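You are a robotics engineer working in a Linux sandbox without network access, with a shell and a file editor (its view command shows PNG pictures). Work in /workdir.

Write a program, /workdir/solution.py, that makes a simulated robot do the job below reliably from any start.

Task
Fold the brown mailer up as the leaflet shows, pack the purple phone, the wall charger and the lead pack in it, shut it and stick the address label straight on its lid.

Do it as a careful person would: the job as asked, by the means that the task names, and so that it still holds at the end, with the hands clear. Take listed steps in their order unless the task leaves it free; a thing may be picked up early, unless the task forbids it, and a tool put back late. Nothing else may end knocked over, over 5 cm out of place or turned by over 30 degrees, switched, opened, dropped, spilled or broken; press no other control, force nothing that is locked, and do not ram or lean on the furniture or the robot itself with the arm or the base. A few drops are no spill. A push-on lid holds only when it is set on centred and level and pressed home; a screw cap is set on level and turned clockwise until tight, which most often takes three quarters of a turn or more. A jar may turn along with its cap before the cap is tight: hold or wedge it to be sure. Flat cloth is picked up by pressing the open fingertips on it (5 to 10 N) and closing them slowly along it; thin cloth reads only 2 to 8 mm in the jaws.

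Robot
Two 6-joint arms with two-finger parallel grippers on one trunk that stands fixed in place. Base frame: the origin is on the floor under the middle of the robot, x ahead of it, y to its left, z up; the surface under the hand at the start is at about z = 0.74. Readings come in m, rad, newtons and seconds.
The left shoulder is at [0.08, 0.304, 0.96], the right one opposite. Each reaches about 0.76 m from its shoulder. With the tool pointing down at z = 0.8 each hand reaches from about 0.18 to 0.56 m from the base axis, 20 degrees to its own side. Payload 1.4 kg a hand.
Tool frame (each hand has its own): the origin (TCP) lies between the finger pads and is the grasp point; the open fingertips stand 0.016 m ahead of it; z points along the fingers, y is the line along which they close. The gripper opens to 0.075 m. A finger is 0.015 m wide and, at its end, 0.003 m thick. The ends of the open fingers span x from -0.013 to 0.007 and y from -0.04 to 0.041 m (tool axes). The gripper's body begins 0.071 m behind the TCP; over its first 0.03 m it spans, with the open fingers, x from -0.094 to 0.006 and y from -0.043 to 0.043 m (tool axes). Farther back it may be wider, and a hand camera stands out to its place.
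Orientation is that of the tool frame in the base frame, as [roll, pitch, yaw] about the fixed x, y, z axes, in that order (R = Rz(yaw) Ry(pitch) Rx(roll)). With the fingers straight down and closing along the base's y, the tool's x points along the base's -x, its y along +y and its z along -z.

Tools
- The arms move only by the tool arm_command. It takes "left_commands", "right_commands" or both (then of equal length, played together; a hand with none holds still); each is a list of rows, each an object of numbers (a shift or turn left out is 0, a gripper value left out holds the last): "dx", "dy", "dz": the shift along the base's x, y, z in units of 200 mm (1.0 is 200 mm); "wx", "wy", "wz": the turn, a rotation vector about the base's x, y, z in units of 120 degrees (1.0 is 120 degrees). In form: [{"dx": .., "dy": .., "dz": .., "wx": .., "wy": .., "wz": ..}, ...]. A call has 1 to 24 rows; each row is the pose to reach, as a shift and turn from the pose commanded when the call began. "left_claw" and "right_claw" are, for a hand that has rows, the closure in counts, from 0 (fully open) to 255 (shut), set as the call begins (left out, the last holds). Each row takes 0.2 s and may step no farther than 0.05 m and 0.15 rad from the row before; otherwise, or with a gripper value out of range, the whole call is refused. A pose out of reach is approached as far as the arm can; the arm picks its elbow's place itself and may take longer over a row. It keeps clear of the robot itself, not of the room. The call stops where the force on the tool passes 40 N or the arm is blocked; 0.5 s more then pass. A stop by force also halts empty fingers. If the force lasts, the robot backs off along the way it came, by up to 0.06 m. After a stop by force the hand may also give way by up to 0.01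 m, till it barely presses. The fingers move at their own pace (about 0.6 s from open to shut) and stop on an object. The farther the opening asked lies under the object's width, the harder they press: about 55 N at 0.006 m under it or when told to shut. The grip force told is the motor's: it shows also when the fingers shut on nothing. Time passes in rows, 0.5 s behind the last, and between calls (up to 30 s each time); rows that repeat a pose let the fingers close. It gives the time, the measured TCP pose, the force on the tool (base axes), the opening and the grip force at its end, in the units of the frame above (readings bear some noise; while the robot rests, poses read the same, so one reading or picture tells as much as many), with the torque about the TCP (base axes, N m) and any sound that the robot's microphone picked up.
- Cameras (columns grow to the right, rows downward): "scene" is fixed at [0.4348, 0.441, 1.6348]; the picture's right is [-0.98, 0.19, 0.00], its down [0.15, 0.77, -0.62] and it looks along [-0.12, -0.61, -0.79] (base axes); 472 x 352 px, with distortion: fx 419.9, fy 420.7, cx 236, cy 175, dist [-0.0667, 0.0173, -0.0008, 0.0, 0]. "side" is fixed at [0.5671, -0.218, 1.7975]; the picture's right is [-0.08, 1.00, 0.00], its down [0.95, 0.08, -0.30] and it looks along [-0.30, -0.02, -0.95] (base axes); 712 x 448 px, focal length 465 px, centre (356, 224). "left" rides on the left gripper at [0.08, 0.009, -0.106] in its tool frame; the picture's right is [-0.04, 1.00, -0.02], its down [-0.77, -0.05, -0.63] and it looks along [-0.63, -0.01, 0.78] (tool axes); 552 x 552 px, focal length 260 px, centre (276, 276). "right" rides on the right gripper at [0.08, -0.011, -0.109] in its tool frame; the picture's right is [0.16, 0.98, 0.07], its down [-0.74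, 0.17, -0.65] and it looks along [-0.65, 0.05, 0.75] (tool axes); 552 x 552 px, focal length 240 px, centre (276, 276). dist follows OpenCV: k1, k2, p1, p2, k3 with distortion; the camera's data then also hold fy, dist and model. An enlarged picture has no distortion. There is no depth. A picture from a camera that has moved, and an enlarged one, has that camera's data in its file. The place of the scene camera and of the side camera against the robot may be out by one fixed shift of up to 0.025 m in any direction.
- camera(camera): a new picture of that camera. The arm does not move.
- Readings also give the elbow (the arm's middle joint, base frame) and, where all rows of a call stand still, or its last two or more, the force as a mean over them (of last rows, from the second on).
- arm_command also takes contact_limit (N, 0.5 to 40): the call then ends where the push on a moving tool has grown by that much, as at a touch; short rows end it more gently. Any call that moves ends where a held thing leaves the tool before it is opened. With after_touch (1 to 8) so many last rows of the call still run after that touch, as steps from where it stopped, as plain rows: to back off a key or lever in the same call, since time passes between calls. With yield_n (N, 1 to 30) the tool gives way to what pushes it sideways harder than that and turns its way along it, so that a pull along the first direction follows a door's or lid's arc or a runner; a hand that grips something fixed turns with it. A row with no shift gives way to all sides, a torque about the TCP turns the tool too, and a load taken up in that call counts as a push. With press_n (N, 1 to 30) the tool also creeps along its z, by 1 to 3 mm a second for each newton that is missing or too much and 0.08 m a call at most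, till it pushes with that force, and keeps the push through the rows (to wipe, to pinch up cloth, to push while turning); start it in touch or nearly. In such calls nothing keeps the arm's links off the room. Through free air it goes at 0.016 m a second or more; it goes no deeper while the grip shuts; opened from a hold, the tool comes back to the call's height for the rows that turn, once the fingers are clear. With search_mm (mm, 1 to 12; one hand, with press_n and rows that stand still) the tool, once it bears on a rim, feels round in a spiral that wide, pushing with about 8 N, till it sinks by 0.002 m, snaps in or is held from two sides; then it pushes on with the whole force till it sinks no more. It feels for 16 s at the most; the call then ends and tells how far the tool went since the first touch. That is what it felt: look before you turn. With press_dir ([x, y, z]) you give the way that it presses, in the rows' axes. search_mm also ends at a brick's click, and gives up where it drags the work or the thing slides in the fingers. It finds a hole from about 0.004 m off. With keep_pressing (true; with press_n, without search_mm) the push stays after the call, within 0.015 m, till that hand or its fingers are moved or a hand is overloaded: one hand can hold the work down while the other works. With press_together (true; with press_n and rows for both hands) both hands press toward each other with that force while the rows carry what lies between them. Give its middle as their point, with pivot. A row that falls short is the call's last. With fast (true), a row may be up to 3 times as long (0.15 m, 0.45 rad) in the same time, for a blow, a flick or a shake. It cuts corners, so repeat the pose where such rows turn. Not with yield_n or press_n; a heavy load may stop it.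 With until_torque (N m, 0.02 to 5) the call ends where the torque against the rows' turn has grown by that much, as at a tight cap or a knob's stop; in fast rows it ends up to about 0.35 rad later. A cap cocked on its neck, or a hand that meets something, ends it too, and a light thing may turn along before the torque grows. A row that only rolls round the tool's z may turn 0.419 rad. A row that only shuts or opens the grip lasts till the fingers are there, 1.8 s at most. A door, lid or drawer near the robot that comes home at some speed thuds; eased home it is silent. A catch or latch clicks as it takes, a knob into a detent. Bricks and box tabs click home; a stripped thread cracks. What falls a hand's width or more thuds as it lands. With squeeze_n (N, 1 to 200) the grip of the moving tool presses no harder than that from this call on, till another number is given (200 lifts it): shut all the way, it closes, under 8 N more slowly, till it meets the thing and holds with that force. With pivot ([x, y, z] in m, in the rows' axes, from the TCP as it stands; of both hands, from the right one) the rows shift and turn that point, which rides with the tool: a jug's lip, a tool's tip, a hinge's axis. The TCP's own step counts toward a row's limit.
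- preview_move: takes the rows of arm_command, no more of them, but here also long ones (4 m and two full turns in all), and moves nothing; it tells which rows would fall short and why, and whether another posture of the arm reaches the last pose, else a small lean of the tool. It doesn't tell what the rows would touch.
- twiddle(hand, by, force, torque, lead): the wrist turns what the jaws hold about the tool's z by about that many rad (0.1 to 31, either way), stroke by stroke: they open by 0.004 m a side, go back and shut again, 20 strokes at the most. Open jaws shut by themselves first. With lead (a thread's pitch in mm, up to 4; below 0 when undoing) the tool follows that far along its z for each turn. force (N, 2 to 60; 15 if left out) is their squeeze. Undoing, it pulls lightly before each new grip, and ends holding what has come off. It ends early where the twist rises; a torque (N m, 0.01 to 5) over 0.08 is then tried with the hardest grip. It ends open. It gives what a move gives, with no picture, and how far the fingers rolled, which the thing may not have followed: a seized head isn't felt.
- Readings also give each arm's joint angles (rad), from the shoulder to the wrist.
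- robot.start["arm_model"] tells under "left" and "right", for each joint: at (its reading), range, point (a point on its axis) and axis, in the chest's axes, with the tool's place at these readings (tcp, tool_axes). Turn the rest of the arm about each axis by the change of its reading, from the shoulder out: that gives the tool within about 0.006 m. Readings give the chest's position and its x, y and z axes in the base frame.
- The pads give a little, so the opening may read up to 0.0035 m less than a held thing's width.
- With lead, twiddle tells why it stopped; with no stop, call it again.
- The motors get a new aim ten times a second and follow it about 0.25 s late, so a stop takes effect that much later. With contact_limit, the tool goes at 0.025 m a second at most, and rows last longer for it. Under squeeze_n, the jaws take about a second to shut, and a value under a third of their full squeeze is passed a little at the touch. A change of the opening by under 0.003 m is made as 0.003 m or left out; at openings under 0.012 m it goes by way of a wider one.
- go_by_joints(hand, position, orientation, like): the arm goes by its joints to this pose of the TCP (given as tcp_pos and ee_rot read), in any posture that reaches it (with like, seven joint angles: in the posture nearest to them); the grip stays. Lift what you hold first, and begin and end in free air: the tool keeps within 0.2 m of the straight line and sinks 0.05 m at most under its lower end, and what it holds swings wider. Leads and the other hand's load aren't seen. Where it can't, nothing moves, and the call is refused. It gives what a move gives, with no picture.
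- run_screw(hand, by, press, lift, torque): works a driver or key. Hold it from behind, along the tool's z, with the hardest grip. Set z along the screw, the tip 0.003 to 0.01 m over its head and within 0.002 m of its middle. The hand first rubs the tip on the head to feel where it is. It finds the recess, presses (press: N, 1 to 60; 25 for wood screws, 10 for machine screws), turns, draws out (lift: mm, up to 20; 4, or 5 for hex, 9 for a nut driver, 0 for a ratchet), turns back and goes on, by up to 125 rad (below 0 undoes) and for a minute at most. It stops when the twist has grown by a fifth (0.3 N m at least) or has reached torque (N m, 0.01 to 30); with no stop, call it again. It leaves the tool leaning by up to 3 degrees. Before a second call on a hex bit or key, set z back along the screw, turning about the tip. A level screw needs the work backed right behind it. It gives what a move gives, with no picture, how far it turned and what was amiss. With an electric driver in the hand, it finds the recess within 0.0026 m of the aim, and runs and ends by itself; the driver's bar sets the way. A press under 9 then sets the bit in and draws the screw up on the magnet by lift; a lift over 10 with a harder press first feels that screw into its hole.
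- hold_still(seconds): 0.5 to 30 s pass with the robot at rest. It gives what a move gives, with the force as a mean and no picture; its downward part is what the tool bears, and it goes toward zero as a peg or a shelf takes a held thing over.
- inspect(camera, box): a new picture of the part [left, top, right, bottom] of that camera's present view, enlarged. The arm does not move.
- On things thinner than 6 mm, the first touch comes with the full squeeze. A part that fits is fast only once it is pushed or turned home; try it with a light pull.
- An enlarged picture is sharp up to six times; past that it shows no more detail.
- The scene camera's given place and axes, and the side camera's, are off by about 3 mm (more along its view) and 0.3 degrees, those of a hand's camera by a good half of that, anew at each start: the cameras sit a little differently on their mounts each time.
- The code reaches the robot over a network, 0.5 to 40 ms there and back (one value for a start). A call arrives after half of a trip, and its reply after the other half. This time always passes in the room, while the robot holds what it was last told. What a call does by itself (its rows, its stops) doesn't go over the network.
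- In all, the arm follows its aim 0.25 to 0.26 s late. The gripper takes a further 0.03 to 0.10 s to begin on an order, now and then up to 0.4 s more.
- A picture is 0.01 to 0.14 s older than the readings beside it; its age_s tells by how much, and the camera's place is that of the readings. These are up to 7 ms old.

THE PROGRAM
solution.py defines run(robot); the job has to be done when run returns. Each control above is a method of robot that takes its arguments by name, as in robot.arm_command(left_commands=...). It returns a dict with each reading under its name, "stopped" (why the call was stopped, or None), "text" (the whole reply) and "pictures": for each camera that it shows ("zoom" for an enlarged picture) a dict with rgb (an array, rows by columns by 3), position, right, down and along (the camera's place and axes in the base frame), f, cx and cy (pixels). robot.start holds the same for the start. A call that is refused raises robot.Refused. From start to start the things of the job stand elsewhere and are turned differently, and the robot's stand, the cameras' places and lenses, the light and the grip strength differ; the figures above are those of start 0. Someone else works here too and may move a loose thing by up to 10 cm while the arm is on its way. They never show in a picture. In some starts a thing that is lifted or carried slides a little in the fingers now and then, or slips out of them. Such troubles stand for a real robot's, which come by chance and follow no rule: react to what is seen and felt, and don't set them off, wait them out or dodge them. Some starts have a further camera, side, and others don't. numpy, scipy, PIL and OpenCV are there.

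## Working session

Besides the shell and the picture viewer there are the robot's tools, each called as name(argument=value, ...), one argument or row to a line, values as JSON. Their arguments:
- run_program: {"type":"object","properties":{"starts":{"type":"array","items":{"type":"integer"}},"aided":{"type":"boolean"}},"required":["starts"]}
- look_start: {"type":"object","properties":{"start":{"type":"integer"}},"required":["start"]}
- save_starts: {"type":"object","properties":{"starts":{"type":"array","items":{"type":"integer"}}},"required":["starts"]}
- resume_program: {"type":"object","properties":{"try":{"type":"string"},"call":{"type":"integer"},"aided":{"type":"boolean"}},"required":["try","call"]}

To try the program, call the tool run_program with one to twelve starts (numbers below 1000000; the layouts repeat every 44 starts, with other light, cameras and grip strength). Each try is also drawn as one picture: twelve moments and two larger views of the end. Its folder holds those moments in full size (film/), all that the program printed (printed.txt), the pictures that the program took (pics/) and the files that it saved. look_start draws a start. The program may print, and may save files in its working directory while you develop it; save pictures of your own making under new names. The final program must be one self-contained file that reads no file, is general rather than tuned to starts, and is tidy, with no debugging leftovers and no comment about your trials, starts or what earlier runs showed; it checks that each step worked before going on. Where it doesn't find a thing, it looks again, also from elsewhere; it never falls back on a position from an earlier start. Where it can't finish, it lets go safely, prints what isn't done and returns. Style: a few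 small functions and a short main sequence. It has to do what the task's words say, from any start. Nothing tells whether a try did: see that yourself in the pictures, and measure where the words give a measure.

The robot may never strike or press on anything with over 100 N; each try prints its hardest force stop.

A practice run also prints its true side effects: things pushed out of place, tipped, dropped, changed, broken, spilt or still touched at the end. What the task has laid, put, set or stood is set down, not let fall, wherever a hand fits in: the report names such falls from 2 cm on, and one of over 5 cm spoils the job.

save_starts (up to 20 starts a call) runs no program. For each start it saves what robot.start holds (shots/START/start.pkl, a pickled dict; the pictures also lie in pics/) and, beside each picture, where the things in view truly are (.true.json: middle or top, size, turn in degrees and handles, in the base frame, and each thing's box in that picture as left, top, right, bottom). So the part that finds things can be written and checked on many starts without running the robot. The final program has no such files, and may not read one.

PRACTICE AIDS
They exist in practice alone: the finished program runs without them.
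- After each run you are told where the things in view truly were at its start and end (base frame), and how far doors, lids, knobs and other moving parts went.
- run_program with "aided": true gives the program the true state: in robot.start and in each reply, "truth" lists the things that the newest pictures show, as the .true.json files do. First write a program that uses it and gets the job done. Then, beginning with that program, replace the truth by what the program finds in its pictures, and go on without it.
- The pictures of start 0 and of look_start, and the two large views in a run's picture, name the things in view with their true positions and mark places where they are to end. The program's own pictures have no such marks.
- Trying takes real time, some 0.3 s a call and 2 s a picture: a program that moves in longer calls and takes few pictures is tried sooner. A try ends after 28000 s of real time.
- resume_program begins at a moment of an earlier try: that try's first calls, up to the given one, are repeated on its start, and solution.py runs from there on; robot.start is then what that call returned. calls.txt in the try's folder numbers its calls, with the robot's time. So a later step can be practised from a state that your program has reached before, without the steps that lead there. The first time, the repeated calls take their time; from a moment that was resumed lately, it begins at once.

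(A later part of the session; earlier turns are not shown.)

```bash
cd /workdir && for f in dev/lab.py dev/dry.py dev/flatfit.py dev/precal.py dev/main1.py dev/clear.py dev/reach.py dev/layouts.py dev/util.py dev/mont.py dev/shape.py steps last py pics.sh; do echo "#### $f"; cat $f; done
```

```text
#### dev/lab.py
import sys,os,pickle,re
from core import *
import util
np.set_printoptions(precision=1,suppress=True,linewidth=200)
SHORT={'front wall':'F','back wall':'B','lid':'L','tuck flap':'T'}
for s_ in('left','right'):
    for a_,b_ in{'front ear':'fe','back ear':'be','outer wall':'o','wall top':'t','inner wall':'i','lid wing':'w'}.items():SHORT[s_+' '+a_]=s_[0]+b_
def startno(): return int(re.search(r'start(\d+)',os.getcwd()).group(1))
def precal(rig):
    cal=pickle.load(open('/workdir/dev/precal.pkl','rb'))
    for a in rig.arms:a.offsets,a.mount,_=cal[startno(),a.name]
def things(reply): return {t['name']:t for t in reply.get('truth',[])}
def box(reply):
    m=KEPT[0]=things(reply).get('brown mailer',KEPT[0]);return shift(*np.array(m['centre'])*1e3-[0,0,.8])@turn(UP,m['yaw'])
LAST={};KEPT=[None]
def status(rig,tag,B=None,arms=None):
    th=things(rig.reply);o=f"#{CALLS[0]} {tag}: "
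    if 'brown mailer' in th:
        m=th['brown mailer'];o+=f"M{[round(x*1e3) for x in m['centre']]} {m['yaw']:.0f} t{m['tilt']} "
    o+=' '.join(f"{SHORT[n[13:]]}={t['now']:.3g}" for n,t in sorted(th.items()) if 'now' in t and abs(t['now']-LAST.get(n,0))>1.5 and not LAST.update({n:t['now']}))
    for a in (rig.arms if arms is None else arms):
        R=np.eye(3) if B is None else B[:3,:3].T
        o+=f" |{a.name[0]} {apply(inv(B),a.pose[:3,3]) if B is not None else ''} f{R@a.force}"
    print(re.sub(r'\[ +','[',re.sub(' +',' ',o)))
def zoom(robot,cam,X,r):
    p=pickle.load(open(f'/workdir/shots/{startno()}/start.pkl','rb'))['pictures'][cam];X=np.array(X)/1e3;u=util.proj(p,X);k=p['f']*r/1e3/((X-p['position'])@p['along'])
    H,W=p['rgb'].shape[:2]
    return robot.inspect(camera=cam,box=[int(max(0,u[0]-k)),int(max(0,u[1]-k)),int(min(W,u[0]+k)),int(min(H,u[1]+k))])
def tolog():
    sys.stdout=open('log.txt','w',buffering=1)
def angle(rig,name):return LAST.get('brown mailer '+name,0)

import glob
CALLS=[0]
class Counted:
    def __init__(s,r):s.r=r;s.start=r.start;s.Refused=r.Refused
    def __getattr__(s,k):
        def f(**o):CALLS[0]+=1;return getattr(s.r,k)(**o)
        return f
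def key(r):return (r['t'],tuple(r['left_tcp_pos']),tuple(r['right_tcp_pos']))
def begin(robot):
    tolog();now=robot.start;dry=vars(robot).get('dry');robot=Counted(robot);robot.start=util.start(startno()) if now['t']>0 else now
    rig=Rig(robot);precal(rig);states={};take=rig.take
    if now['t']>0:
        for f in sorted(glob.glob(f'/workdir/runs/*_start{startno()}*/state.pkl'))[::-1]:
            d=pickle.load(open(f,'rb'))
            far=lambda k:np.abs(np.hstack(k)-np.hstack(key(now)))@[1,*[300]*6]
            k=min(d,key=far)
            if far(k)<0.5:
                CALLS[0],arms,r=d[k];KEPT[0]=things(r).get('brown mailer');print('resumed',f.split('/')[-2],CALLS[0],round(far(k),2))
                for a,v in zip(rig.arms,arms):vars(a).update(v)
                break
        else:raise SystemExit(f'NO STATE {key(now)} {k}')
        rig.take(now)
    def save(r):
        for l in r['text'].split('\n'):
            if not dry and not re.match(r'(t:|left_|right_|chest|stopped in|(left|right) joints allow)',l):print('  !',l[:150])
        take(r);states[key(r)]=(CALLS[0],[dict(vars(a)) for a in rig.arms],{k:v for k,v in r.items() if k!='pictures'})
        if not dry:pickle.dump(states,open('state.pkl','wb'))
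    rig.take=save
    return rig,robot,*rig.arms
#### dev/dry.py
# kinematic dry run of solution.py: python3 dev/dry.py start...
import sys;sys.path[:0]=['/workdir/dev','/workdir']
import core,lab,util,shape,numpy as np,traceback,io,contextlib
from core import *
def line():
    return [f.lineno for f in traceback.extract_stack() if f.filename.endswith(('solution.py','steps.py'))]
seen={}
def warn(kind,val,info=''):
    k=(kind,tuple(line()))
    if k not in seen or val<seen[k][0]:seen[k]=(val,info)
core.unreachable=lambda a,q,m:warn('REACH '+a.name,-m,np.degrees(q).round())
core.tight=lambda a,l,e:warn('TIGHT '+a.name,-l,e.round())
def play(self,paths,settle=1,**o):
    for a in self.arms:
        if a.name+'_claw' in o:a.gap=75*(1-o[a.name+'_claw']/255)
    n=max(map(len,paths.values()));self.reply['t']=round(self.reply['t']+.2*(n+settle)+.5,1)
    for i in sorted({*range(0,n,3),n-1}):
        for a,p in paths.items():a.command(*p[min(i,len(p)-1)]);a.q=a.wanted
        P={a:{k:apply(a.mount,v[::3]) for k,v in shape.parts(a,a.q+a.offsets,a.gap).items()} for a in self.arms}
        N={a:{k:v[::3] for k,v in shape.parts(a,a.aim,a.gap).items()} for a in self.arms}
        d=shape.nearest(*P.values())
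        if d[0]<10:warn('HANDS',d[0],d[1:])
        for a,b in(self.arms,self.arms[::-1]):
            d=shape.nearest({k:N[a][k] for k in('j4','j5','fore')},N[b])
            if d[0]<40:warn('ARMS',d[0],d[1:])
        for a in paths:
            for k,v in N[a].items():
                b=np.hypot(np.maximum(v[:,0]-145,0),np.maximum(np.abs(v[:,2]-820)-30,0)).min()
                if b<30:warn('BEAM '+a.name,b,k)
                z=P[a][k][:,2].min()-TZ
                if z<(-4 if k in('f1','f2') else 6):warn('TABLE '+a.name,z,k)
core.Rig.play=play
class Robot:
    def __init__(s,st):
        s.start=util.start(st);s.start['truth']=list(util.truth(st).values())
    def __getattr__(s,k):return lambda **o:s.start
lab.tolog=lambda:None
for arg in sys.argv[1:]:
    arg,*at=arg.split('@')
    st=int(lab.re.search(r'start(\d+)',arg).group(1)) if ':' in arg else int(arg)
    lab.startno=lambda:st
    sys.modules.pop('solution',None);sys.modules.pop('steps',None);import solution
    r=Robot(st);TZ=lab.box(r.start)[2,3]
    if ':' in arg:
        d,c=arg.split(':');r.start=[v[2] for v in lab.pickle.load(open(f'/workdir/runs/{d}/state.pkl','rb')).values() if v[0]==int(c)][0]
    if at:
        x,y,w=map(float,at[0].split(','));m=lab.things(r.start)['brown mailer'];m['centre']=[x/1e3,y/1e3,m['centre'][2]];m['yaw']=w
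    seen.clear();r.dry=True
    with contextlib.redirect_stdout(io.StringIO()):solution.run(r)
    print('start',st,*at,'t',r.start['t'])
    for (k,l),(v,i) in seen.items():print(' ',k,l,round(v),i)
#### dev/flatfit.py
import numpy as np,cv2
from kin import *
from scipy.ndimage import map_coordinates
from scipy.optimize import least_squares
HALF=[(0,-106.6),(5.3,-108),(9.3,-112),(11,-117.6),(88.4,-117.6),(90,-116),(115,-114.5),(140,-100.3),(140,-62),(136,-58),(136,-56.8),(152.8,-56.8),(153.2,-53.7),(217.4,-50.5),
 (217.4,-41),(219.4,-38.5),(219.4,-21),(217.4,-18.5),(217.4,18.5),(219.4,21),(219.4,38.5),(217.4,41),(217.4,50.5),(153.2,53.7),(152.8,56.8),(136,56.8),(136,58),(140,62),(140,100.3),(115,114.5),(90,116),(88,118),(83,118),(83,120.4),
 (91,121.3),(98.5,124.2),(108.7,131.2),(119.6,142.3),(128,153),(136,165.8),(136,203.4),(83,222.4),(82.4,227.7),(78.3,227.7),(78.3,262),(76.7,270.4),(71.9,277.6),(64.7,282.3),(56.3,284),(0,284)]
OUT=np.array(HALF+[(-u,v) for u,v in HALF[-2:0:-1]])/1e3
def samples(P,step=.004,z=0):
    X=[];N=[]
    for a,b in zip(P,np.roll(P,-1,0)):
        L=np.linalg.norm(b-a)
        if L<.005:continue
        n=max(1,int(L/step));d=(b-a)/L
        for t in (np.arange(n)+.5)/n: X.append([*(a+(b-a)*t),z]);N.append([d[0],d[1],0])
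    return np.array(X),np.array(N)
SX,SD=samples(OUT)
def campose(p): return T(Ro.from_matrix(np.array([p['right'],p['down'],p['along']]).T).as_matrix(),p['position'])
def pj(p,M,X):
    Y=(X-M[:3,3])@M[:3,:3];return np.array([p['cx']-.5,p['cy']-.5])+p['f']*Y[:,:2]/np.maximum(Y[:,2:],1e-3)
def card(p):
    f=cv2.GaussianBlur(p['rgb'].astype(np.float32),(0,0),.7)
    return f,(f[...,0]-f[...,1])/(f[...,0]+f[...,1]+20)
def fit(p,M,dbg=None):
    f,c=card(p);M0=M.copy()
    for rad,sc in((40,8),(25,4),(14,2),(7,1),(4,.5),(4,.4)):
        u=pj(p,M,SX);o=np.cross(SD,[0,0,1]);t=pj(p,M,SX+SD*1e-3)-u;t/=np.linalg.norm(t,axis=1)[:,None];n=np.c_[t[:,1],-t[:,0]]
        n*=np.sign(((pj(p,M,SX+o*1e-3)-u)*n).sum(1))[:,None]
        X=SX.copy();X[((M[:3,3]-SX)*o).sum(1)>0,2]-=.0016
        u=pj(p,M,X)
        s=np.arange(-rad-3,rad+4);P=u[:,None]+s[None,:,None]*n[:,None]
        v=map_coordinates(c,[P[...,1],P[...,0]],order=1,cval=np.nan)
        R=map_coordinates(f[...,0],[P[...,1],P[...,0]],order=1,cval=np.nan)
        ok=(v[:,:-6]>.0)&(v[:,6:]<-.1)
        g=np.nan_to_num(R[:,2:-4]-R[:,4:-2])
        sco=g*ok*(1-.5*np.abs(s[3:-3])/rad)
        i=np.clip(sco.argmax(1),1,2*rad-1);a=np.arange(len(u));good=sco[a,i]>8
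        d=i-rad+np.clip(.5*(g[a,i-1]-g[a,i+1])/(g[a,i-1]-2*g[a,i]+g[a,i+1]-1e-9),-1,1)
        tg=(u+d[:,None]*n)[good];ng=n[good];Xg=X[good]
        def upd(x): return M@T(rot(x[3:]),x[:3])
        res=least_squares(lambda x:np.r_[((pj(p,upd(x),Xg)-tg)*ng).sum(1),x*np.r_[[100]*3,[10]*3]*sc],np.zeros(6),loss='cauchy',f_scale=sc)
        M=upd(res.x)
    if dbg is not None:
        im=p['rgb'][:,:,::-1].copy()
        for q in pj(p,M0,SX): cv2.circle(im,tuple(int(x) for x in np.clip(q,-99,999)),1,(255,0,0),-1)
        for q in pj(p,M,Xg): cv2.circle(im,tuple(int(round(x)) for x in q),1,(0,0,255),-1)
        dbg.append(im)
    return M,good.sum(),np.median(np.abs(res.fun)),(Xg,tg,ng)
#### dev/precal.py
# dev only: calibration for practice starts from the logged views
import sys;sys.path.insert(0,'/workdir/dev')
from core import *
import pickle
from scipy.optimize import least_squares
out=pickle.load(open('/tmp/cal.pkl','rb'));cal={}
for (st,s),v in out.items():
    a=Arm(pickle.load(open(f'/workdir/shots/{st}/start.pkl','rb')),s)
    D=[]
    for d in v:
        if d[2]>120 and d[3]<.15:
            M=d[8].fk(d[1]);M[:3,3]*=1e3;D.append((d[0],np.clip((d[7]-d[0])/.008,-1,1),M@TIP))
    def res(y):
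        a.offsets=y[:6];a.mount=shift(*a.points[0])@frame(rot([y[9],y[10]-.012,0]),y[6:9])@shift(*-a.points[0])
        return np.r_[np.concatenate([offset(a.forward(q,w)@shift(80,0,-122)@frame(rot(y[14:17]),y[11:14])@shift(-80,0,122),M)*np.repeat([1,300],3) for q,w,M in D]),.35*y/sig]
    sig=np.r_[.02,.008,.008,.03,.03,.03,7,7,7,.006,.008,2.5,2.5,2.5,.002,.002,.002]
    r=least_squares(res,np.zeros(17),x_scale=sig,loss='soft_l1');res(r.x)
    print(st,s,r.fun[:-17].std().round(2),(r.x/sig).round(1));cal[st,s]=(a.offsets,a.mount,r.x[11:17])
pickle.dump(cal,open('/workdir/dev/precal.pkl','wb'))
#### dev/main1.py
import sys;sys.path.insert(0,'/workdir/dev')
from steps import *
def run(robot):
    rig,robot,L,R=begin(robot)
    def S(tag,*arms): status(rig,tag+''.join(f" g{a.gap:.0f}/{rig.reply[a.name+'_grasp_force']:.0f}" for a in arms),box(rig.reply),arms)
    S.dry=vars(robot.r).get('dry')
    def need(n,a):
        if not S.dry and angle(rig,n)<a:raise RuntimeError(n)
    S.need=need;rig.obstacles=lambda:cloud(rig,S);rig.table=seen(rig,S)[2,3]
    try:
        for step in(drag,front,back):step(rig,S)
    except RuntimeError as e:print('ERR',e)
#### dev/clear.py
from reach import *
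import shape,itertools
def chainof(p):return [] if p=='base' else chainof(HINGES[p][0])+[p]
ABBR=dict(F='front',B='back',L='lid',T='tuck',fe='front ear',be='back ear',w='wing',o='outer',t='top',i='inner')
def panels(**ang):
    """angles by abbreviation; side panels: fe= both, rfe= / lfe= one side"""
    out={}
    for k,p in [('base','base'),*ABBR.items()]:
        for s,pre in((1,''),) if k in('base','F','B','L','T') else((1,'r'),(-1,'l')):
            A={v:ang.get(pre+kk,ang.get(kk,0)) for kk,v in ABBR.items()}
            out[pre+k]=(np.diag([s,1,1,1])@fold(p,*[A[c] for c in chainof(p)]),np.array(OUTLINES[p],float))
    return out
def pdist(P,M,poly):
    Q=apply(inv(M),P);a=poly;e=np.roll(poly,-1,0)-poly;d=Q[:,None,:2]-a
    t=np.clip((d*e).sum(2)/(e*e).sum(1),0,1);r=norm(d-t[...,None]*e,axis=2).min(1)
    r[((e[:,0]*d[...,1]-e[:,1]*d[...,0])>=0).all(1)]=0
    return np.hypot(r,Q[:,2]-MID)-MID
def thin(P,s):return P[np.unique((P/s).round(),axis=0,return_index=True)[1]]
_F=thin(shape.FING,4);_H={k:thin(v,9) for k,v in shape.handparts(0).items() if k[0]!='f'};_H['rail']=shape.boxpts((-94,-45,-97),(8,45,-84),8)
def parts(gap,hmin=0):
    F=_F[_F[:,2]<=-hmin];return dict(f=np.vstack([F+[0,gap/2,0],F*[1,-1,1]-[0,gap/2,0]]),**_H)
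def clear(H,PN,gap=0,skip=(),hmin=0):
    """sorted (distance, part, panel); skip = panels the fingers may touch"""
    out=[]
    for k,v in parts(gap,hmin).items():
        P=apply(H,v);c=P.mean(0);r=norm(P-c,axis=1).max()
        if k!='f' or 'table' not in skip:out.append((round(P[:,2].min()),k,'table'))
        for n,(M,poly) in PN.items():
            if (k=='f' and n in skip) or pdist(c[None],M,poly)[0]>r+45:continue
            out.append((round(pdist(P,M,poly).min()),k,n))
    return sorted(out)
def reachof(H,side,boxes=((370,0),(400,0),(385,30),(385,-30))):
    return min((round(m),k) for m,k in(spare(AR if side>0 else AL,shift(x,y,740)@turn(UP,-90)@H) for x,y in boxes))
def both(HL,HR,box=(385,0,-90),gap=2):
    B=shift(box[0],box[1],740)@turn(UP,box[2]);q={a:a.inverse(B@H)[0] for a,H in((AL,HL),(AR,HR))}
    N={a:{k:v[::3] for k,v in shape.parts(a,q[a],gap).items()} for a in q}
    d=shape.nearest(*N.values())
    e=min(shape.nearest({k:N[a][k] for k in('j4','j5','fore')},N[b]) for a,b in((AL,AR),(AR,AL)))
    return round(d[0]),round(e[0]),[(round(m),k) for m,k in(spare(AL,B@HL),spare(AR,B@HR))]
#### dev/reach.py
from lab import *
from mailer import *
_s=util.start(4);AL,AR=Arm(_s,'left'),Arm(_s,'right')
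PTS=np.array([(-94,45,-90),(-94,-45,-90),(8,45,-90),(8,-45,-90),(84,0,-126),(-44,0,-130),(-44,0,-200),(0,0,0)]);RADS=np.array([7,7,7,7,25,30,35,5])
def spare(a,M):
    q,miss=a.inverse(M);P=apply(M,PTS)
    b=(np.hypot(np.maximum(P[:,0]-145,0),np.maximum(np.abs(P[:,2]-820)-30,0))-RADS).min()-30
    m=np.r_[200*np.minimum(q-a.low,a.high-q)-8,-miss-8,b];i=m.argmin();return m[i],'123456rb'[i]
def rmap(title,*sets,yaws=(-90,)):
    """sets: (arm, poses in box frame). rows x 420..300, cols y 120..-120"""
    print(title)
    for x in(420,390,360,330,300):
        o=f'{x} '
        for a,poses in sets:
            for yaw in yaws:
                for y in range(120,-121,-30):
                    m,k=min(spare(a,shift(x,y,740)@turn(UP,yaw)@P) for P in poses);o+='#' if m>0 else k if m>-15 else '.'
                o+=' '
            o+='| '
        print(o)
#### dev/layouts.py
import sys;sys.path.insert(0,'/workdir/dev')
import util,cv2,numpy as np
from flatfit import OUT
S=4.5;W,H=240,170
ims=[]
for st in range(44):
    s=util.start(st);t=util.truth(st);z=t['brown mailer']['centre'][2]
    j,i=np.meshgrid(np.arange(W),np.arange(H));X=np.stack([(830-i*S)/1e3,(450-j*S)/1e3,0*i+z],-1)
    p=s['pictures']['scene'];u=util.proj(p,X).astype(np.float32);im=cv2.remap(p['rgb'][:,:,::-1],u[...,0],u[...,1],cv2.INTER_LINEAR)
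    px=lambda x,y:(int((450-y)/S),int((830-x)/S))
    P=np.array([px(385+min(v,60),40-u) for u,v in OUT*1e3]);cv2.polylines(im,[P],True,(0,255,255),1)
    cv2.putText(im,str(st),(2,165),0,.5,(0,0,255),2);ims.append(im)
ims+=[0*ims[0]]*4
cv2.imwrite('/tmp/m.png',np.vstack([np.hstack(ims[k*6:k*6+6]) for k in range(8)]))
#### dev/util.py
import json,cv2,numpy as np,glob,pickle
def load(png):
    c=json.load(open(png[:-4]+'.json'));c['rgb']=cv2.imread(png)[:,:,::-1].copy();return c
def proj(p,X):
    d=np.asarray(X,float)-np.array(p['position']);z=d@np.array(p['along'])
    x=(d@np.array(p['right']))/z;y=(d@np.array(p['down']))/z
    if p.get('dist') is not None:
        k1,k2,p1,p2,k3=p['dist'];r=x*x+y*y;g=1+k1*r+k2*r*r+k3*r**3
        x,y=x*g+2*p1*x*y+p2*(r+2*x*x),y*g+p1*(r+2*y*y)+2*p2*x*y
    return np.stack([p['cx']+p['f']*x,p['cy']+p.get('fy',p['f'])*y],-1)
def truth(s):
    d={}
    for f in sorted(glob.glob(f'/workdir/shots/{s}/pics/*.true.json')):
        for t in json.load(open(f))['things']: d.setdefault(t['name'],t)
    return d
def start(s): return pickle.load(open(f'/workdir/shots/{s}/start.pkl','rb'))
#### dev/mont.py
import sys,cv2,numpy as np
def mont(files,out,cols=3,w=None):
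    ims=[cv2.imread(f) if isinstance(f,str) else f for f in files]
    if w: ims=[cv2.resize(i,(w,int(i.shape[0]*w/i.shape[1])),interpolation=cv2.INTER_AREA if w<i.shape[1] else cv2.INTER_CUBIC) for i in ims]
    H=max(i.shape[0] for i in ims);W=max(i.shape[1] for i in ims)
    rows=(len(ims)+cols-1)//cols
    M=np.zeros((rows*H,cols*W,3),np.uint8)
    for k,i in enumerate(ims):
        M[(k//cols)*H:(k//cols)*H+i.shape[0],(k%cols)*W:(k%cols)*W+i.shape[1]]=i
    cv2.imwrite(out,M)
if __name__=='__main__':
    mont(sys.argv[4:],sys.argv[1],int(sys.argv[2]),int(sys.argv[3]) or None)
#### dev/shape.py
from core import *
from scipy.spatial import cKDTree
def boxpts(lo,hi,s=3):
    g=[np.linspace(a,b,max(2,int((b-a)/s)+1)) for a,b in zip(lo,hi)];P=np.stack(np.meshgrid(*g),-1).reshape(-1,3)
    return P[((P==lo)|(P==hi)).any(1)]
def cyl(a,b,r,s=4):
    a=np.array(a,float);b=np.array(b,float);d=unit(b-a);e=unit(np.cross(d,[.3,.5,.8]));f=np.cross(d,e);t=np.linspace(0,2*np.pi,int(6.3*r/s))
    ring=np.outer(np.cos(t),e)+np.outer(np.sin(t),f)
    return np.vstack([a+(b-a)*k+ring*r for k in np.linspace(0,1,int(norm(b-a)/s)+2)]+[c+ring*r*k for c in(a,b) for k in(.25,.5,.75)])
def finger(s=2):
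    P=[]
    for h in np.arange(0,79,s):
        x0=np.interp(h,[0,40,56,67,78],[-6,-43,-67,-93,-94]);t=np.interp(h,[0,40,60,78],[3,9,15,19])
        for x in np.linspace(x0,5,int((5-x0)/s)+1):P+=[(x,0,-h),(x,t,-h)]
        for y in np.linspace(0,t,4):P+=[(x0,y,-h),(5,y,-h)]
    return np.array(P)
FING=finger()
RAIL=boxpts((-94,-45,-97),(8,45,-84));MOTOR=cyl((-44,0,-96),(-44,0,-210),29);STALK=boxpts((-20,-4,-126),(80,4,-118))
CAM=apply(shift(84,0,-126)@turn(Y_AXIS,-40),boxpts((-11,-16,-11),(11,16,11)))
def handparts(gap):
    return dict(f1=FING+[0,gap/2,0],f2=FING*[1,-1,1]-[0,gap/2,0],rail=RAIL,motor=MOTOR,stalk=STALK,cam=CAM)
def parts(arm,q,gap):
    M,ax,p=arm.chain(q);d={k:apply(M,v) for k,v in handparts(gap).items()}
    o=unit(p[4]-apply(M,(-44,0,-182.5)))
    d['j5']=cyl(p[4]-o*10,p[4]+o*35,30);d['j4']=cyl(p[3]-ax[3]*35,p[3]+ax[3]*35,30);d['fore']=cyl(p[2],p[3],28,8);d['upper']=cyl(p[1],p[2],35,10)
    return d
def nearest(A,B):
    nb=sum([[k]*len(v) for k,v in B.items()],[]);t=cKDTree(np.vstack(list(B.values())));best=(999,'','')
    for k,v in A.items():
        d,i=t.query(v,distance_upper_bound=min(best[0],120));j=d.argmin()
        if d[j]<best[0]:best=(d[j],k,nb[i[j]])
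    return best
#### steps
#!/bin/bash
# usage: ./steps "a,b" dryarg...   sets the steps that solution.py runs, then dry-runs
sed -i "s/for step in(.*):step/for step in($1,):step/" /workdir/solution.py; shift; python3 /workdir/dev/dry.py "$@"
#### last
#!/bin/bash
n=$(ls -d /workdir/runs/* | tail -1 | sed 's/_start.*//'); for d in ${n}_*; do echo "## $d"; cut -c1-200 $d/log.txt | sed "s,M\[,[,; s, t0 , ,"; done
#### py
#!/bin/bash
# usage: ./py <<E ... E   (python with dev on the path)
PYTHONPATH=$PYTHONPATH:/workdir/dev python3 "${@:--}"
#### pics.sh
#!/bin/bash
# usage: pics.sh cols width [sed range] [run dir]
d=${4:-$(ls -d /workdir/runs/* | tail -1)}
python3 /workdir/dev/mont.py /tmp/m.png $1 $2 $(ls $d/pics/*.png | grep -v /000_ | sed -n "${3:-1,\$p}")
```

```bash
cd /workdir && cat solution.py; ls runs | tail -5; ls start0/pics; for r in 036 044 046 053 056 057 058 059; do echo "### $r"; cut -c1-170 runs/${r}_start4/log.txt | sed "s,M\[,[,; s, t0 , ,"; done
```

```text
import sys;sys.path.insert(0,'/workdir/dev')
from steps import *
def run(robot):
    rig,robot,L,R=begin(robot)
    def S(tag,*arms): status(rig,tag+''.join(f" g{a.gap:.0f}/{rig.reply[a.name+'_grasp_force']:.0f}" for a in arms),box(rig.reply),arms)
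    S.dry=vars(robot.r).get('dry')
    def need(n,a):
        if not S.dry and angle(rig,n)<a:raise RuntimeError(n)
    S.need=need;rig.obstacles=lambda:cloud(rig,S);rig.table=seen(rig,S)[2,3]
    try:
        for step in(label,):step(rig,S)
    except RuntimeError as e:print('ERR',e)
068_start4
069_start4
070_start4
071_start4
072_start4
000_left.json
000_left.png
000_right.json
000_right.png
000_scene.json
000_scene.png
000_side.json
000_side.png
### 036
#2 down g2/0 g2/0: [408, -12, 743] -110 |l [-124.3 -4.3 -2. ] f[0.1 0.2 -4.8] |r [125.6 -0.7 -1.1] f[-0.1 0. -6.8]
#3 dragged g2/0 g2/0: [394, 3, 743] -101 |l [-125.5 -12.9 -0.4] f[-0.7 -2.6 -5.2] |r [125.6 1.5 -0.9] f[-1.4 1.3 -7.3]
#4 dragged g2/0 g2/0: [388, 13, 743] -95 |l [-126. -15.8 -0.3] f[-1. -2.3 -5.1] |r [123.7 2.8 -1. ] f[-1.5 1.8 -6.1]
#5 up: [388, 13, 743] -95 
t-3.6 2.3 t-2.9 5.3 #15 roll g59/0: [389, 14, 743] -94 F=14.8 |r [53.5 -76.9 21.1] f[-0.5 0. -14. ]
#17 rest g75/0: [389, 14, 743] -94 F=12.6 |r [50.1 -94.7 3.9] f[-0.4 1.2 -8.7]
#18 second g57/7: [387, 13, 743] -95 F=12.1 |r [52. -89.7 1.6] f[1. -0. -10.2]
#19 roll g57/9: [387, 12, 743] -95 F=54.6 |r [50.5 -74.3 21.8] f[0. 0.4 -12. ]
#21 rest g75/0: [387, 12, 743] -95 F=18.8 |r [50.3 -93.8 4.2] f[-1.3 1.6 -9.8]
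#22 sc g42/3: [395, 16, 743] -95 F=22.6 |r [50.2 -91.3 8.5] f[0.6 -0.4 -5.5]
#23 sc g30/4: [403, 18, 743] -96 F=30 |r [50.1 -94.1 15.9] f[2.6 -1. -3.9]
#24 sc g18/7: [406, 20, 743] -95 F=42.4 |r [50.2 -92.6 27.6] f[2.5 -1.2 -5.1]
#25 sc g2/17: [408, 22, 743] -95 F=85.9 |r [50.7 -60.2 46. ] f[-1.3 -0.8 -11.4]
#25 closed g2/17: [408, 22, 743] -95 F=85.9 |r [50.7 -60.2 46. ] f[-1.3 -0.8 -11.4]
#27 over g2/17: [414, 25, 743] -95 F=137 |r [51.2 -21.5 31.5] f[-0.1 -1.5 -6.4]
#31 hold g2/58: [404, 26, 744] -95 t1 F=81.4 |r [69.9 -61.8 39.6] f[1.6 -0.6 2. ]
#32 rolled g2/58: [409, 17, 792] -96 t13 F=80.1 |r [78.9 -56.7 31.4] f[-2.4 -0.5 -1. ]
#36 pinched g1/58: [406, 17, 792] -96 t13 F=81.6 lbe=20.2 |l [-111.8 92.9 22.1] f[-0.6 -0.7 0.5]
#37 lift(10, 30, 25) g1/58: [401, 23, 781] -97 t14 F=79.3 lbe=26 |l [-110.8 84.2 30.3] f[-0.6 -1.3 -4.5]
#38 lift(5, 60, 18) g1/58: [401, 25, 765] -97 t8 F=80.8 lbe=20.6 |l [-114.9 65.4 34.6] f[0.6 -0.7 -5.8]
#39 lift(0, 90, 0) g1/58: [396, 24, 751] -97 t4 F=85.3 lbe=4.3 rt=2.6 |l [-119.2 56.1 32.8] f[1.9 0.6 -8.9]
#40 lift(0, 110, 0) g1/58: [392, 26, 751] -96 t4 F=85.8 lbe=4.5 |l [-119.5 45.7 32.1] f[5.8 4.8 -13.1]
#41 lift(0, 135, 0) g1/58: [386, 26, 747] -94 t2 F=85.1 lbe=3.1 lw=24.4 |l [-120.8 38. 22.8] f[8.5 9.6 -11.8]
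ERR back wall
### 044
resumed 036_start4 25 0.24
#26 over g2/17: [402, 5, 743] -101 F=142 |r [50.9 -17.7 27.9] f[0.6 -3.1 -7.2]
#27 press g8/4: [401, 5, 743] -101 F=146 lfe=-8.8 rfe=-8.8 |r [56. -22.2 14.3] f[-1.4 -0.5 -9.9]
#28 press g8/4: [401, 5, 743] -101 F=149 lfe=-17.4 rfe=-17.4 |r [56.4 -23. 11.8] f[-0.8 -0.6 -10.2]
#30 back g1/58: [402, 5, 743] -102 F=144 lfe=-10.2 rfe=-10.2 |r [57.5 -30.7 16. ] f[0.5 0.4 -4.4]
#32 rest g20/0: [392, 6, 743] -104 F=85.9 lfe=-4.6 rfe=-4.6 |r [55.5 -53.1 45.5] f[-0.1 0.1 -0.2]
#35 rolled g2/58: [397, -18, 785] -83 t12 F=88.6 lfe=-4.6 rfe=-4.6 |r [57.5 -50.9 35.7] f[-1.1 -0.7 0.2]
#38 pinched g1/57: [395, -18, 789] -83 t12 F=91.2 lbe=21 rfe=-4.6 |l [-112.5 98.3 21.6] f[-0.1 -0.5 0.1]
#39 lift g1/58: [381, -12, 744] -84 t1 F=93.4 lbe=3 lfe=-4.6 rfe=-4.6 |l [-118.6 56.7 36.6] f[2.4 1.5 -7. ]
#43 over g1/58: [374, -34, 743] -78 B=149 lbe=-27.4 lfe=-4.6 lw=-13 rfe=-4.6 |l [-116.3 33.1 28. ] f[-1.1 5.2 -9.1]
#44 up g1/58: [412, -28, 745] -76 t1 B=90.3 lbe=-15.6 lfe=-4.6 lw=-10.2 L=5.7 rfe=-4.6 |l [-116.4 66. 36.5] f[-0.4 -0.8 0.3]
#45 hold g1/58: [410, -31, 744] -75 B=89.1 lbe=-17.5 lfe=-4.6 lw=-11.1 L=5 rfe=-4.6 |l [-120.3 66.5 33.3] f[-0.2 -0.2 -9.8]
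ERR right misses by 28 at [  -1.   73.   38.   96.   32. -121.]
### 046
resumed 044_start4 43 0.18
#44 up g1/58: [397, -24, 744] -88 t1 B=87.8 lbe=-18.9 lfe=-4.6 lw=-10.6 L=3.9 rfe=-4.6 |l [-116.6 68. 36.4] f[-0.7 -1.2 0.7]
#48 hold g2/57: [395, -23, 745] -88 t1 F=87.1 lbe=-18.8 lw=-10.4 rbe=-6.7 rfe=-4.6 |r [63.3 -58.5 40.2] f[0.4 -0.1 -10.5]
#50 ear g2/58: [396, -17, 744] -85 t1 B=69.3 F=84.8 lbe=122 lfe=-4.6 lw=-14.5 L=13.6 rfe=-4.6 |l [-71. 42.8 43.8] f[0.3 0.6 -7.2]
#53 off: [398, -18, 743] -87 F=83.8 lbe=69.1 lfe=-4.6 lw=-14.5 L=13.6 rbe=-6.7 rfe=-4.6
#56 pinch g1/58: [399, -20, 743] -88 F=85 lbe=69.1 lfe=9.1 rbe=-6.7 rfe=-4.6 |l [-118.8 -54.4 41.2] f[0.4 0.1 -0.4]
#58 ear g1/59: [397, -18, 744] -87 B=77.9 F=85.3 lbe=69.1 lfe=140 rbe=-6.7 rfe=-4.6 |l [-57.3 -34.1 40.2] f[-2.2 -1.8 3.1]
#61 off: [396, -18, 743] -87 F=84 lbe=69.1 lfe=79.8 lw=-14.5 rbe=-6.7 rfe=-4.6
#64 under g0/44: [402, -25, 761] -88 t8 F=80.1 lfe=79.8 rbe=-6 rfe=-4.6 ro=3.4 |l [-201.9 -15.5 -2.8] f[-0.4 0.6 0.6]
#65 down g0/44 g2/58: [387, -33, 743] -89 F=84.8 lbe=69.1 lfe=79.7 li=3.6 lo=8 lt=4 rbe=-5.9 rfe=-4.6 |l [-210. -2. 14.1] f[-1. -0.4 1. ] |r [61.7 -59.1 41.5] f[-7.4 
#66 up g0/44: [387, -33, 744] -89 t1 F=85.4 lbe=69.1 lfe=79.7 li=8.9 lw=-14.5 lo=26.9 lt=9.5 rfe=-4.6 |l [-184.7 -5.7 59.1] f[-0.4 -0.6 1. ]
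#67 up g0/44: [387, -32, 743] -89 F=84.7 lbe=77.3 lfe=84.7 li=6.8 lw=-14.5 lo=59 lt=7.4 rfe=-4.6 |l [-140.5 -2.9 99.7] f[0.2 -0.1 -0.1]
#68 up g0/44: [388, -32, 743] -89 F=84.7 lbe=89.3 lfe=89.4 li=5.9 lw=-14.5 lo=89.4 lt=6.3 rfe=-4.6 |l [-84.1 -4. 111.6] f[-0.2 -0.1 -0.3]
#69 over g67/0: [388, -32, 743] -89 F=89.5 lbe=78.5 lfe=87.8 li=9.6 lw=-14.5 lo=62 lt=15.4 rfe=-4.6 |l [-87.4 -7.1 46.2] f[1.2 -0.3 -2.3]
#73 at g66/0 g74/0: [385, -70, 743] -89 F=84.8 lbe=72.5 lfe=83 li=3.8 lw=-14.5 lo=50 lt=8.1 L=13.8 |l [-124.7 -6.7 41.1] f[0.8 -0.4 0.2] |r [12.5 92.9 190.1] f[0.7 -0
#74 lid g66/0 g12/0: [366, -60, 743] -103 F=83.9 lbe=78.2 lfe=83.9 li=4.3 lw=-14.5 lo=57.1 lt=8.9 L=18.6 |l [-112.8 -17.2 40.8] f[0.7 -0.1 0.4] |r [11.9 58.1 189.4] f
#75 in g66/0: [364, -70, 743] -103 F=84 lbe=73.5 lfe=82.4 li=6.2 lw=-14.5 lo=50.1 lt=11.2 L=22.2 |l [-126.2 -15.2 33. ] f[-0.6 -0. -2.6]
#76 in g66/2: [365, -71, 744] -103 F=84.7 lbe=69.1 lfe=79 li=15.6 lw=-14.5 lo=36.2 lt=22.2 L=19.1 |l [-128.7 -16.5 23.6] f[-1.1 -0.4 -2.5]
#77 shut g3/58: [392, -76, 743] -94 F=67.8 lbe=85.7 lfe=81 li=-6.8 lw=-20.6 lo=70.5 lt=22.2 L=18.5 T=4.6 |l [-110. -17.4 46.6] f[-0.8 2.9 -13.6] the left forearm lean
#80 open g30/0: [386, -99, 743] -96 F=68.5 lbe=81.1 lfe=79.7 lw=-15.7 lo=51.2 lt=20.5 L=17.7 |l [-128.9 -15.6 49.6] f[-0.2 -0.4 -0.1]
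#81 off: [383, -100, 743] -95 F=68.6 lbe=70.1 lfe=79.7 lw=-15.7 lo=41.6 lt=23.2 L=15.3
 F=68.6 lbe=70.1 lfe=79.7 lw=-15.7 lo=41.6 lt=23.2 L=15.3
#88 hold g1/58: [388, -101, 743] -95 B=73.8 F=85.1 lbe=69.1 lfe=80 lo=37.4 lt=23.2 L=15.2 |l [-57.4 -61.3 45. ] f[0.2 -0.4 -11.7]
#89 moved g1/58: [387, 53, 743] -91 B=73.8 F=85.3 lbe=69 lfe=80.2 lw=-15.7 lo=37.2 lt=23.2 L=15.2 |l [-57.1 -59.2 46.3] f[2.1 0.4 -13.6]
#92 pinch g1/58: [387, 53, 743] -91 F=85.4 lbe=77.1 lfe=79.8 lo=29.9 lt=23.1 rw=-5.7 |r [111.6 59.9 41.3] f[-0.3 -0.1 -0.5]
#94 ear g2/58: [388, 48, 744] -95 t1 B=69.6 F=83.6 lfe=79.8 lo=30.7 lt=23.1 L=4.9 rbe=121 rw=111 |r [74. 50.7 46.4] f[-1.2 -1. -5.2]
#97 off: [392, 50, 743] -93 F=82.9 lbe=69 lfe=79.8 lo=30.8 lt=23.1 L=13.7 rbe=68.9 rfe=-4.4 rw=62.7
#100 pinch g1/58: [393, 52, 743] -92 F=84.3 lbe=69 lfe=79.8 lo=30.8 lt=23.1 rbe=68.9 rfe=9.1 |r [117.2 -54.4 41.1] f[0.8 -0.1 0.8]
#102 ear g1/58: [392, 50, 743] -92 F=84 lbe=69 lfe=79.8 lo=30.9 lt=23.1 rbe=68.9 rfe=139 rw=62.7 |r [59. -36.1 40.8] f[1.2 -1.6 2.3]
#105 off: [392, 49, 743] -93 B=77.6 F=82.3 lbe=69 lfe=79.8 lo=30.9 lt=23.1 rbe=68.9 rfe=79.5 rw=62.7
#108 under g0/44: [392, 53, 754] -92 t6 F=81.9 lbe=69 lfe=79.7 lo=30.9 lt=23.1 rfe=79.4 |r [198.3 -8.9 2.4] f[1.3 -0.5 0.2]
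#109 down g0/44 g1/58: [389, 55, 743] -92 F=79.1 lbe=69 lfe=79.7 lo=31 lt=23.1 rfe=79.4 ri=5 ro=9.2 rt=5.4 |r [200. -5.6 12.6] f[1.8 -0.7 1. ] |l [-56.1 -65.6 45.3] f
#110 up g0/44: [389, 55, 743] -91 F=79.1 lbe=69 lfe=79.7 lo=31 lt=23.1 rfe=79.4 ri=7 ro=29.7 rt=7.7 |r [183.3 -9. 62.7] f[0.3 -0.3 0.2]
#111 up g0/45: [389, 55, 743] -91 F=79.1 lfe=79.7 lo=31 lt=23.1 rbe=77.5 rfe=81.6 ri=6.8 rw=62.7 ro=59.4 rt=7.3 |r [139.8 -6.7 100.6] f[0.5 -0.1 0.2]
#112 up g0/45: [389, 55, 743] -91 F=79.1 lfe=79.7 lo=31 lt=23.1 rbe=89 rfe=89.2 ri=5.3 rw=94.8 ro=88.6 rt=5.9 |r [85.6 -6.3 114.2] f[-0.3 0.3 -0.1]
#113 over g66/1: [389, 55, 743] -91 F=84 lfe=79.7 lo=31 lt=23.1 rbe=78.7 rfe=85.5 ri=8.8 rw=63.6 ro=65.3 rt=9 |r [84.5 -7.6 47.8] f[-1. 0.3 -3.8]
#117 at g66/0 g75/0: [385, 74, 743] -93 F=78.4 lw=-15.6 L=15.2 rbe=76.9 rfe=82.3 ri=3.4 rw=43.3 ro=63.1 rt=3.5 |r [102.4 -3.2 43.8] f[-0.7 0.2 -1.6] |l [-34.7 90.5 18
#118 lid g66/0 g13/0: [358, 76, 749] -79 t4 F=78.3 lw=-15.6 L=20.4 rbe=78.9 rfe=83.1 ri=5 rw=21.5 ro=65.8 rt=5.3 T=3.3 |r [104.3 -3.2 37.7] f[-0.6 0.5 -1.7] |l [-20. 74.
#119 in g66/1: [351, 73, 749] -73 t3 F=78.3 lw=-15.6 L=24.8 rbe=72.1 rfe=80.6 ri=14 rw=25.7 ro=57.7 rt=14.1 |r [109.4 0.2 32.8] f[-0.3 0.3 -6.1]
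#120 in g66/0: [345, 81, 751] -75 t5 F=78.3 lw=-15.6 L=21.7 rbe=68.8 rfe=79.3 ri=16.1 rw=16.4 ro=45 rt=17.2 |r [130.4 -2.8 17.1] f[-1. 1. -6.1]
#121 shut g5/58: [367, 93, 744] -82 F=78.1 lw=-15.6 L=16.6 rbe=81.1 rfe=82.5 ri=-10.4 rw=5 ro=64 rt=34.2 |r [116.3 -8.7 43.7] f[-0.2 3.8 -15.1] the right forearm lean
#124 open g30/0: [371, 98, 743] -83 F=78 lw=-15.6 L=17.5 rbe=77.7 rfe=79.5 ro=53.1 rt=25 |r [123.5 -11. 47.2] f[-0.4 0.2 -1.3]
#125 off: [366, 103, 746] -85 t3 F=78 lw=-15.6 L=15.3 rbe=74.3 rfe=79.4 ro=51.2 rt=27.1
 F=78 lw=-15.6 L=15.3 rbe=74.3 rfe=79.4 ro=51.2 rt=27.1
### 053
resumed 052_start4 91 0.15
  ! heard: click, click
#94 home g0/44: [385, 44, 743] -90 lbe=89.5 lfe=89.5 li=90.9 lw=-14.5 lo=89.6 lt=88.5 |l [-87.7 -8.9 64. ] f[0.2 1.5 -8.9]
  ! left hand out of reach, approached as far as the arm can: row 4 (row 4: the arm would meet the robot's body; short by 0.013 m and 0.035 rad)
ERR ["left hand out of reach, approached as far as the arm can: row 4 (row 4: the arm would meet the robot's body; short by 0.013 m and 0.035 rad)"]
### 056
resumed 053_start4 94 0.15
#99 hold g2/58: [387, 47, 744] -93 t1 F=87.4 lfe=89.5 li=91 lo=89.5 lt=88.4 rw=-1.7 |l [-58.5 -59.9 41.9] f[-0.2 -0.1 -10.3]
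#102 ear g0/45: [387, 47, 744] -93 t1 B=89.6 L=7.9 rbe=149 rw=-5.3 |r [52.6 32.8 25.5] f[0.5 0.4 0.5]
#103 ear g0/44: [387, 47, 744] -93 t1 |r [54.1 34. 25.7] f[0.5 0.1 0.7]
#104 ear g0/45: [387, 47, 744] -93 t1 rbe=148 |r [55.7 32.9 24.9] f[0. 0.4 0. ]
#105 off: [387, 47, 744] -93 t1 rbe=86.4 rfe=-4.5 rw=-1.3
 
#108 ear g0/44: [387, 47, 744] -93 t1 rfe=161 |r [51.7 -38.5 26.5] f[1. 0.1 1.7]
#109 ear g0/45: [387, 47, 744] -93 t1 rfe=158 |r [53.8 -36.3 26.2] f[-0. -0.3 -1.3]
#110 ear g0/44: [387, 47, 744] -93 t1 rfe=162 |r [52.3 -38.5 25.7] f[1.1 -0.2 1.7]
#111 off: [387, 47, 744] -93 t1 rfe=93.7
 
#115 under g0/44: [392, 48, 762] -93 t7 lw=-14.5 ro=2 |r [194.8 -10.6 -3.9] f[1.5 -0.5 1.3]
#116 down g0/44 g2/58: [388, 51, 744] -92 t1 ri=6.1 ro=12.3 rt=6.6 |r [197.4 -8.2 14.7] f[1.6 -1.1 1.2] |l [-57.9 -57.6 42.3] f[1.8 0.5 -10.8]
#117 up g0/45: [388, 50, 744] -92 t1 ro=50.5 |r [155.5 -1.6 87.2] f[-1.9 1.6 -2.9]
#118 up g65/0: [394, 58, 743] -89 ri=18.1 rt=14.9 |r [172.2 -9.5 84.4] f[-10.1 2.8 -6.7]
#119 over g66/0: [396, 62, 744] -89 t1 ri=42.2 ro=25 rt=62.2 |r [95.7 -18.6 55.8] f[-0.8 1.2 -4.1]
ERR right outer wall
### 057
resumed 056_start4 111 0.15
#113 lid g0/45: [387, 47, 744] -93 t1 B=87.9 F=87.4 lfe=89.5 li=90.9 lo=89.5 lt=88.4 L=-38.6 rbe=86.4 |r [51.9 114.6 136.6] f[0.1 0.7 0.2]
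 L=-17.2
#119 under g0/44: [392, 49, 762] -93 t7 rfe=93.7 |r [198. -10.6 -3.2] f[-0.4 0.8 0.1]
#120 down g0/45 g2/58: [388, 51, 744] -92 t1 ri=5.9 ro=11.2 rt=6.3 |r [200.4 -8.1 14.7] f[-0.1 0.1 0.5] |l [-58.6 -58.1 42.6] f[2.3 0.6 -11.4]
#121 up g0/44: [388, 51, 744] -92 t1 ro=50.4 |r [156.1 -3.2 86.1] f[-0.9 0.9 -1.7]
#122 up g66/0: [388, 51, 744] -92 t1 ro=90.2 |r [114.3 -4. 94.9] f[-0.4 0.5 -0.9]
#123 over g66/0: [388, 51, 744] -92 t1 rbe=89.2 ri=12.3 ro=86.2 rt=93.2 |r [75.8 -8.7 54.4] f[0.8 0.6 -2.5]
#124 shut g50/0: [388, 51, 744] -92 rfe=92 ri=38.8 rt=81.3 |r [70.5 -4.7 43.4] f[0.2 1.1 -2.8]
#125 shut g32/0: [388, 51, 743] -92 ro=90.3 rt=103 |r [75.9 -2.7 33.7] f[0.6 1.5 -2.6]
#126 shut g20/4: [388, 51, 743] -92 ri=59 |r [82.6 0. 28.9] f[-0. 3.3 -6.1]
STOP stopped in row 4 (right hand): the held thing left the tool; the commanded pose is now the
#128 shut g13/0: [389, 51, 743] -91 rfe=89.5 ri=103 rt=74.3 |r [89.1 1.2 19. ] f[0. 1.8 -4.8]
#129 shut g12/0: [389, 51, 743] -92 ri=93.7 rt=86.7 |r [90. -1.2 9.9] f[0.2 1.9 -5.8]
  ! heard: click, click
#130 shut g9/0: [388, 50, 743] -92 |r [88.3 -1.5 3.2] f[1. 1.5 -7.6]
#133 open g30/0: [388, 50, 743] -92 |r [90.6 -1.7 12.4] f[-1. 2.8 -3.8]
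 
### 058
resumed 057_start4 134 0.15
#138 pinch g1/58: [388, 50, 743] -92 B=88.9 F=87.1 lbe=89.5 lfe=89.5 li=90.7 lo=89.5 lt=88.6 L=-18.5 |r [53. 107.3 200.1] f[-0.9 0.4 -0.1]
#140 tuck g1/58 g2/58: [390, 50, 743] -91 L=-27.5 rt=87.9 T=117 |r [50.7 74.6 158.2] f[2.9 -2.2 3. ] |l [-58.1 -57.9 43.3] f[0. -0. -7.9]
 lw=-14.5 T=66.5
#151 lift g47/58: [375, 87, 743] -97 L=-16 |l [-140.7 169.1 130. ] f[0.1 -0.2 1.4]
#153 put g47/58: [263, 7, 743] -58 B=90.7 L=-11.5 rbe=89.5 ri=92.4 |l [-7.7 138.7 2.4] f[-0.2 0.6 0.7]
  ! heard: crack
#159 lift g39/47: [260, 5, 743] -58 rfe=89.5 |l [-119.2 353.2 131.2] f[-0. 0. 0.2]
#161 put g39/48: [253, -3, 743] -62 |l [-22.7 149.1 17.6] f[0. 0.7 -0.4]
#167 lift g33/58: [249, -8, 743] -67 |l [-212.8 113.1 132.3] f[-0.2 -0.5 -0.6]
#169 put g33/58: [245, -20, 743] -76 L=-14.9 |l [-67. 164.9 33.7] f[-0.4 -1.3 1.4]
#174 wing g0/40 g0/43: [243, -35, 749] -77 t6 lw=-2.5 L=-5.9 ro=89.6 |l [-128.3 57.6 139.1] f[2.4 -0.1 -2.1] |r [99.7 56.5 143.8] f[-2.6 2.7 -1.5]
#175 wing g0/40 g0/44: [230, -73, 753] -90 t14 lw=13.6 |l [-131.7 22.5 138.4] f[1.6 0.3 -1.6] |r [16.5 52.5 139.5] f[-2.3 1.6 -0.3]
#176 wing g0/40 g0/44: [229, -75, 752] -90 t13 lw=23.3 L=19.5 |l [-123.2 -4.2 115.9] f[3.2 0.2 -2.7] |r [21.7 20.7 110.8] f[-3. 1.3 -0.9]
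ERR left misses by 2 at [ 41.  -2. 176. -36.  71. 112.]
### 059
resumed 058_start4 140 0.15
 F=89.7 lw=-14.5
#152 grip g48/7: [378, 88, 743] -96 B=89.1 |l [-140.4 230.3 1.4] f[0.1 0.4 -0.6]
#153 lift g48/7: [378, 88, 743] -96 |l [-136.5 169.9 127.5] f[0.1 -0.2 1.3]
TIGHT left -2 [46. -8.]
#156 put g48/7: [378, 88, 743] -96 ri=92.4 |l [-3.4 -0. 3.7] f[0. 0.1 -0.1]
#162 grip g47/12: [378, 88, 743] -96 T=53.2 |l [-223.3 152.2 2.1] f[0. 0.3 -0.2]
#163 lift g47/12: [378, 88, 743] -96 |l [-216.2 93.7 132.8] f[-0. -0.1 1. ]
#166 put g47/12: [380, 87, 743] -95 rt=87.9 |l [-2.8 -0.5 18.7] f[0.3 0.2 -0.9]
#172 grip g34/9: [380, 87, 743] -95 |l [-140.4 -61.3 2.9] f[-0.2 -0.3 0.3]
#173 lift g34/10: [380, 87, 743] -95 T=60.2 |l [-136.6 -120.8 131.6] f[0. -0.6 -0.3]
#176 put g34/9: [380, 87, 743] -95 L=-21.9 |l [-0.4 0.9 35.4] f[-0.1 0.3 -2.8]
#183 wing g0/44 g0/42: [363, 82, 743] -92 lw=-8.2 L=-2.2 rw=2 T=66.9 |l [-116.4 72.4 141. ] f[0.8 0.6 -0.5] |r [109.8 63.4 153.1] f[-2.8 2. -0.3]
#184 wing g0/45 g0/43: [362, 82, 743] -91 L=13.9 |l [-77.8 42.1 142. ] f[0.5 0.2 -0.4] |r [69.9 35.1 158.1] f[-3.1 1.6 -0.9]
#185 wing g0/44 g0/43: [362, 82, 743] -91 lw=-11 L=40.4 |l [-78.5 9.9 118. ] f[1.9 0.5 -2.5] |r [67.7 1.4 126.5] f[-3. 1.7 -0.5]
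#186 wing g0/44 g0/42: [362, 82, 743] -91 lw=-8.6 rw=-10.4 |l [-79.2 -2.7 88.9] f[2.9 0.7 -5. ] |r [68. -10.1 93.7] f[-4.2 1.9 -1.2]
#187 off: [359, 92, 743] -91 li=85.4 lw=-11.1 lt=95 ri=83.4 rt=97
 
#191 at g0/44 g0/42: [342, 31, 743] -74 B=91 lw=-11 |l [-41.7 95.4 46.2] f[0.3 0.6 0.4] |r [-61.1 -14.3 159.1] f[-4. 2.6 -3.4]
#192 tuck g0/44 g0/42: [342, 31, 743] -74 |l [-45. 83.3 43.4] f[-0.2 -0.5 0.7] |r [-55.8 8.7 150.8] f[-3.8 2.5 -3.3]
#193 tuck g0/45 g0/42: [342, 31, 743] -74 |l [-51.4 63.9 42.1] f[0.1 0.2 0.2] |r [-51. 20.5 124.5] f[-5.2 3.8 -4.9]
#194 tuck g0/45 g0/42: [338, 30, 743] -72 rw=1.5 |l [-49.9 61.7 45.3] f[0.1 -0.2 -0.8] |r [-44.2 44.9 124.2] f[-6. 6.1 -6.9]
#195 tuck g0/44 g0/42: [341, 34, 743] -65 L=49 |l [-40.5 62. 45.7] f[0.5 -0. -1. ] |r [-35.5 41.3 104.1] f[-3.9 4.5 -4.1]
#196 off: [319, 31, 743] -53 L=40.8
 
#198 press g0/42: [319, 31, 743] -53 L=66.6 |r [-35.8 35.5 72.9] f[-1.4 1.2 -4.6]
#199 press g0/42: [319, 31, 743] -53 lw=-20 L=85.5 T=62.9 |r [-35.2 32.1 62.5] f[-0.8 0.7 -9.8]
 lw=-16.1 L=46.5 rw=-2.2
```

View /workdir/start0/pics/000_scene.png

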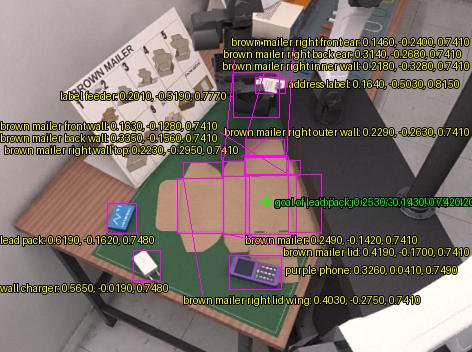

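```bash
cd /workdir && python3 dev/layouts.py
```

```text
(no output)
```

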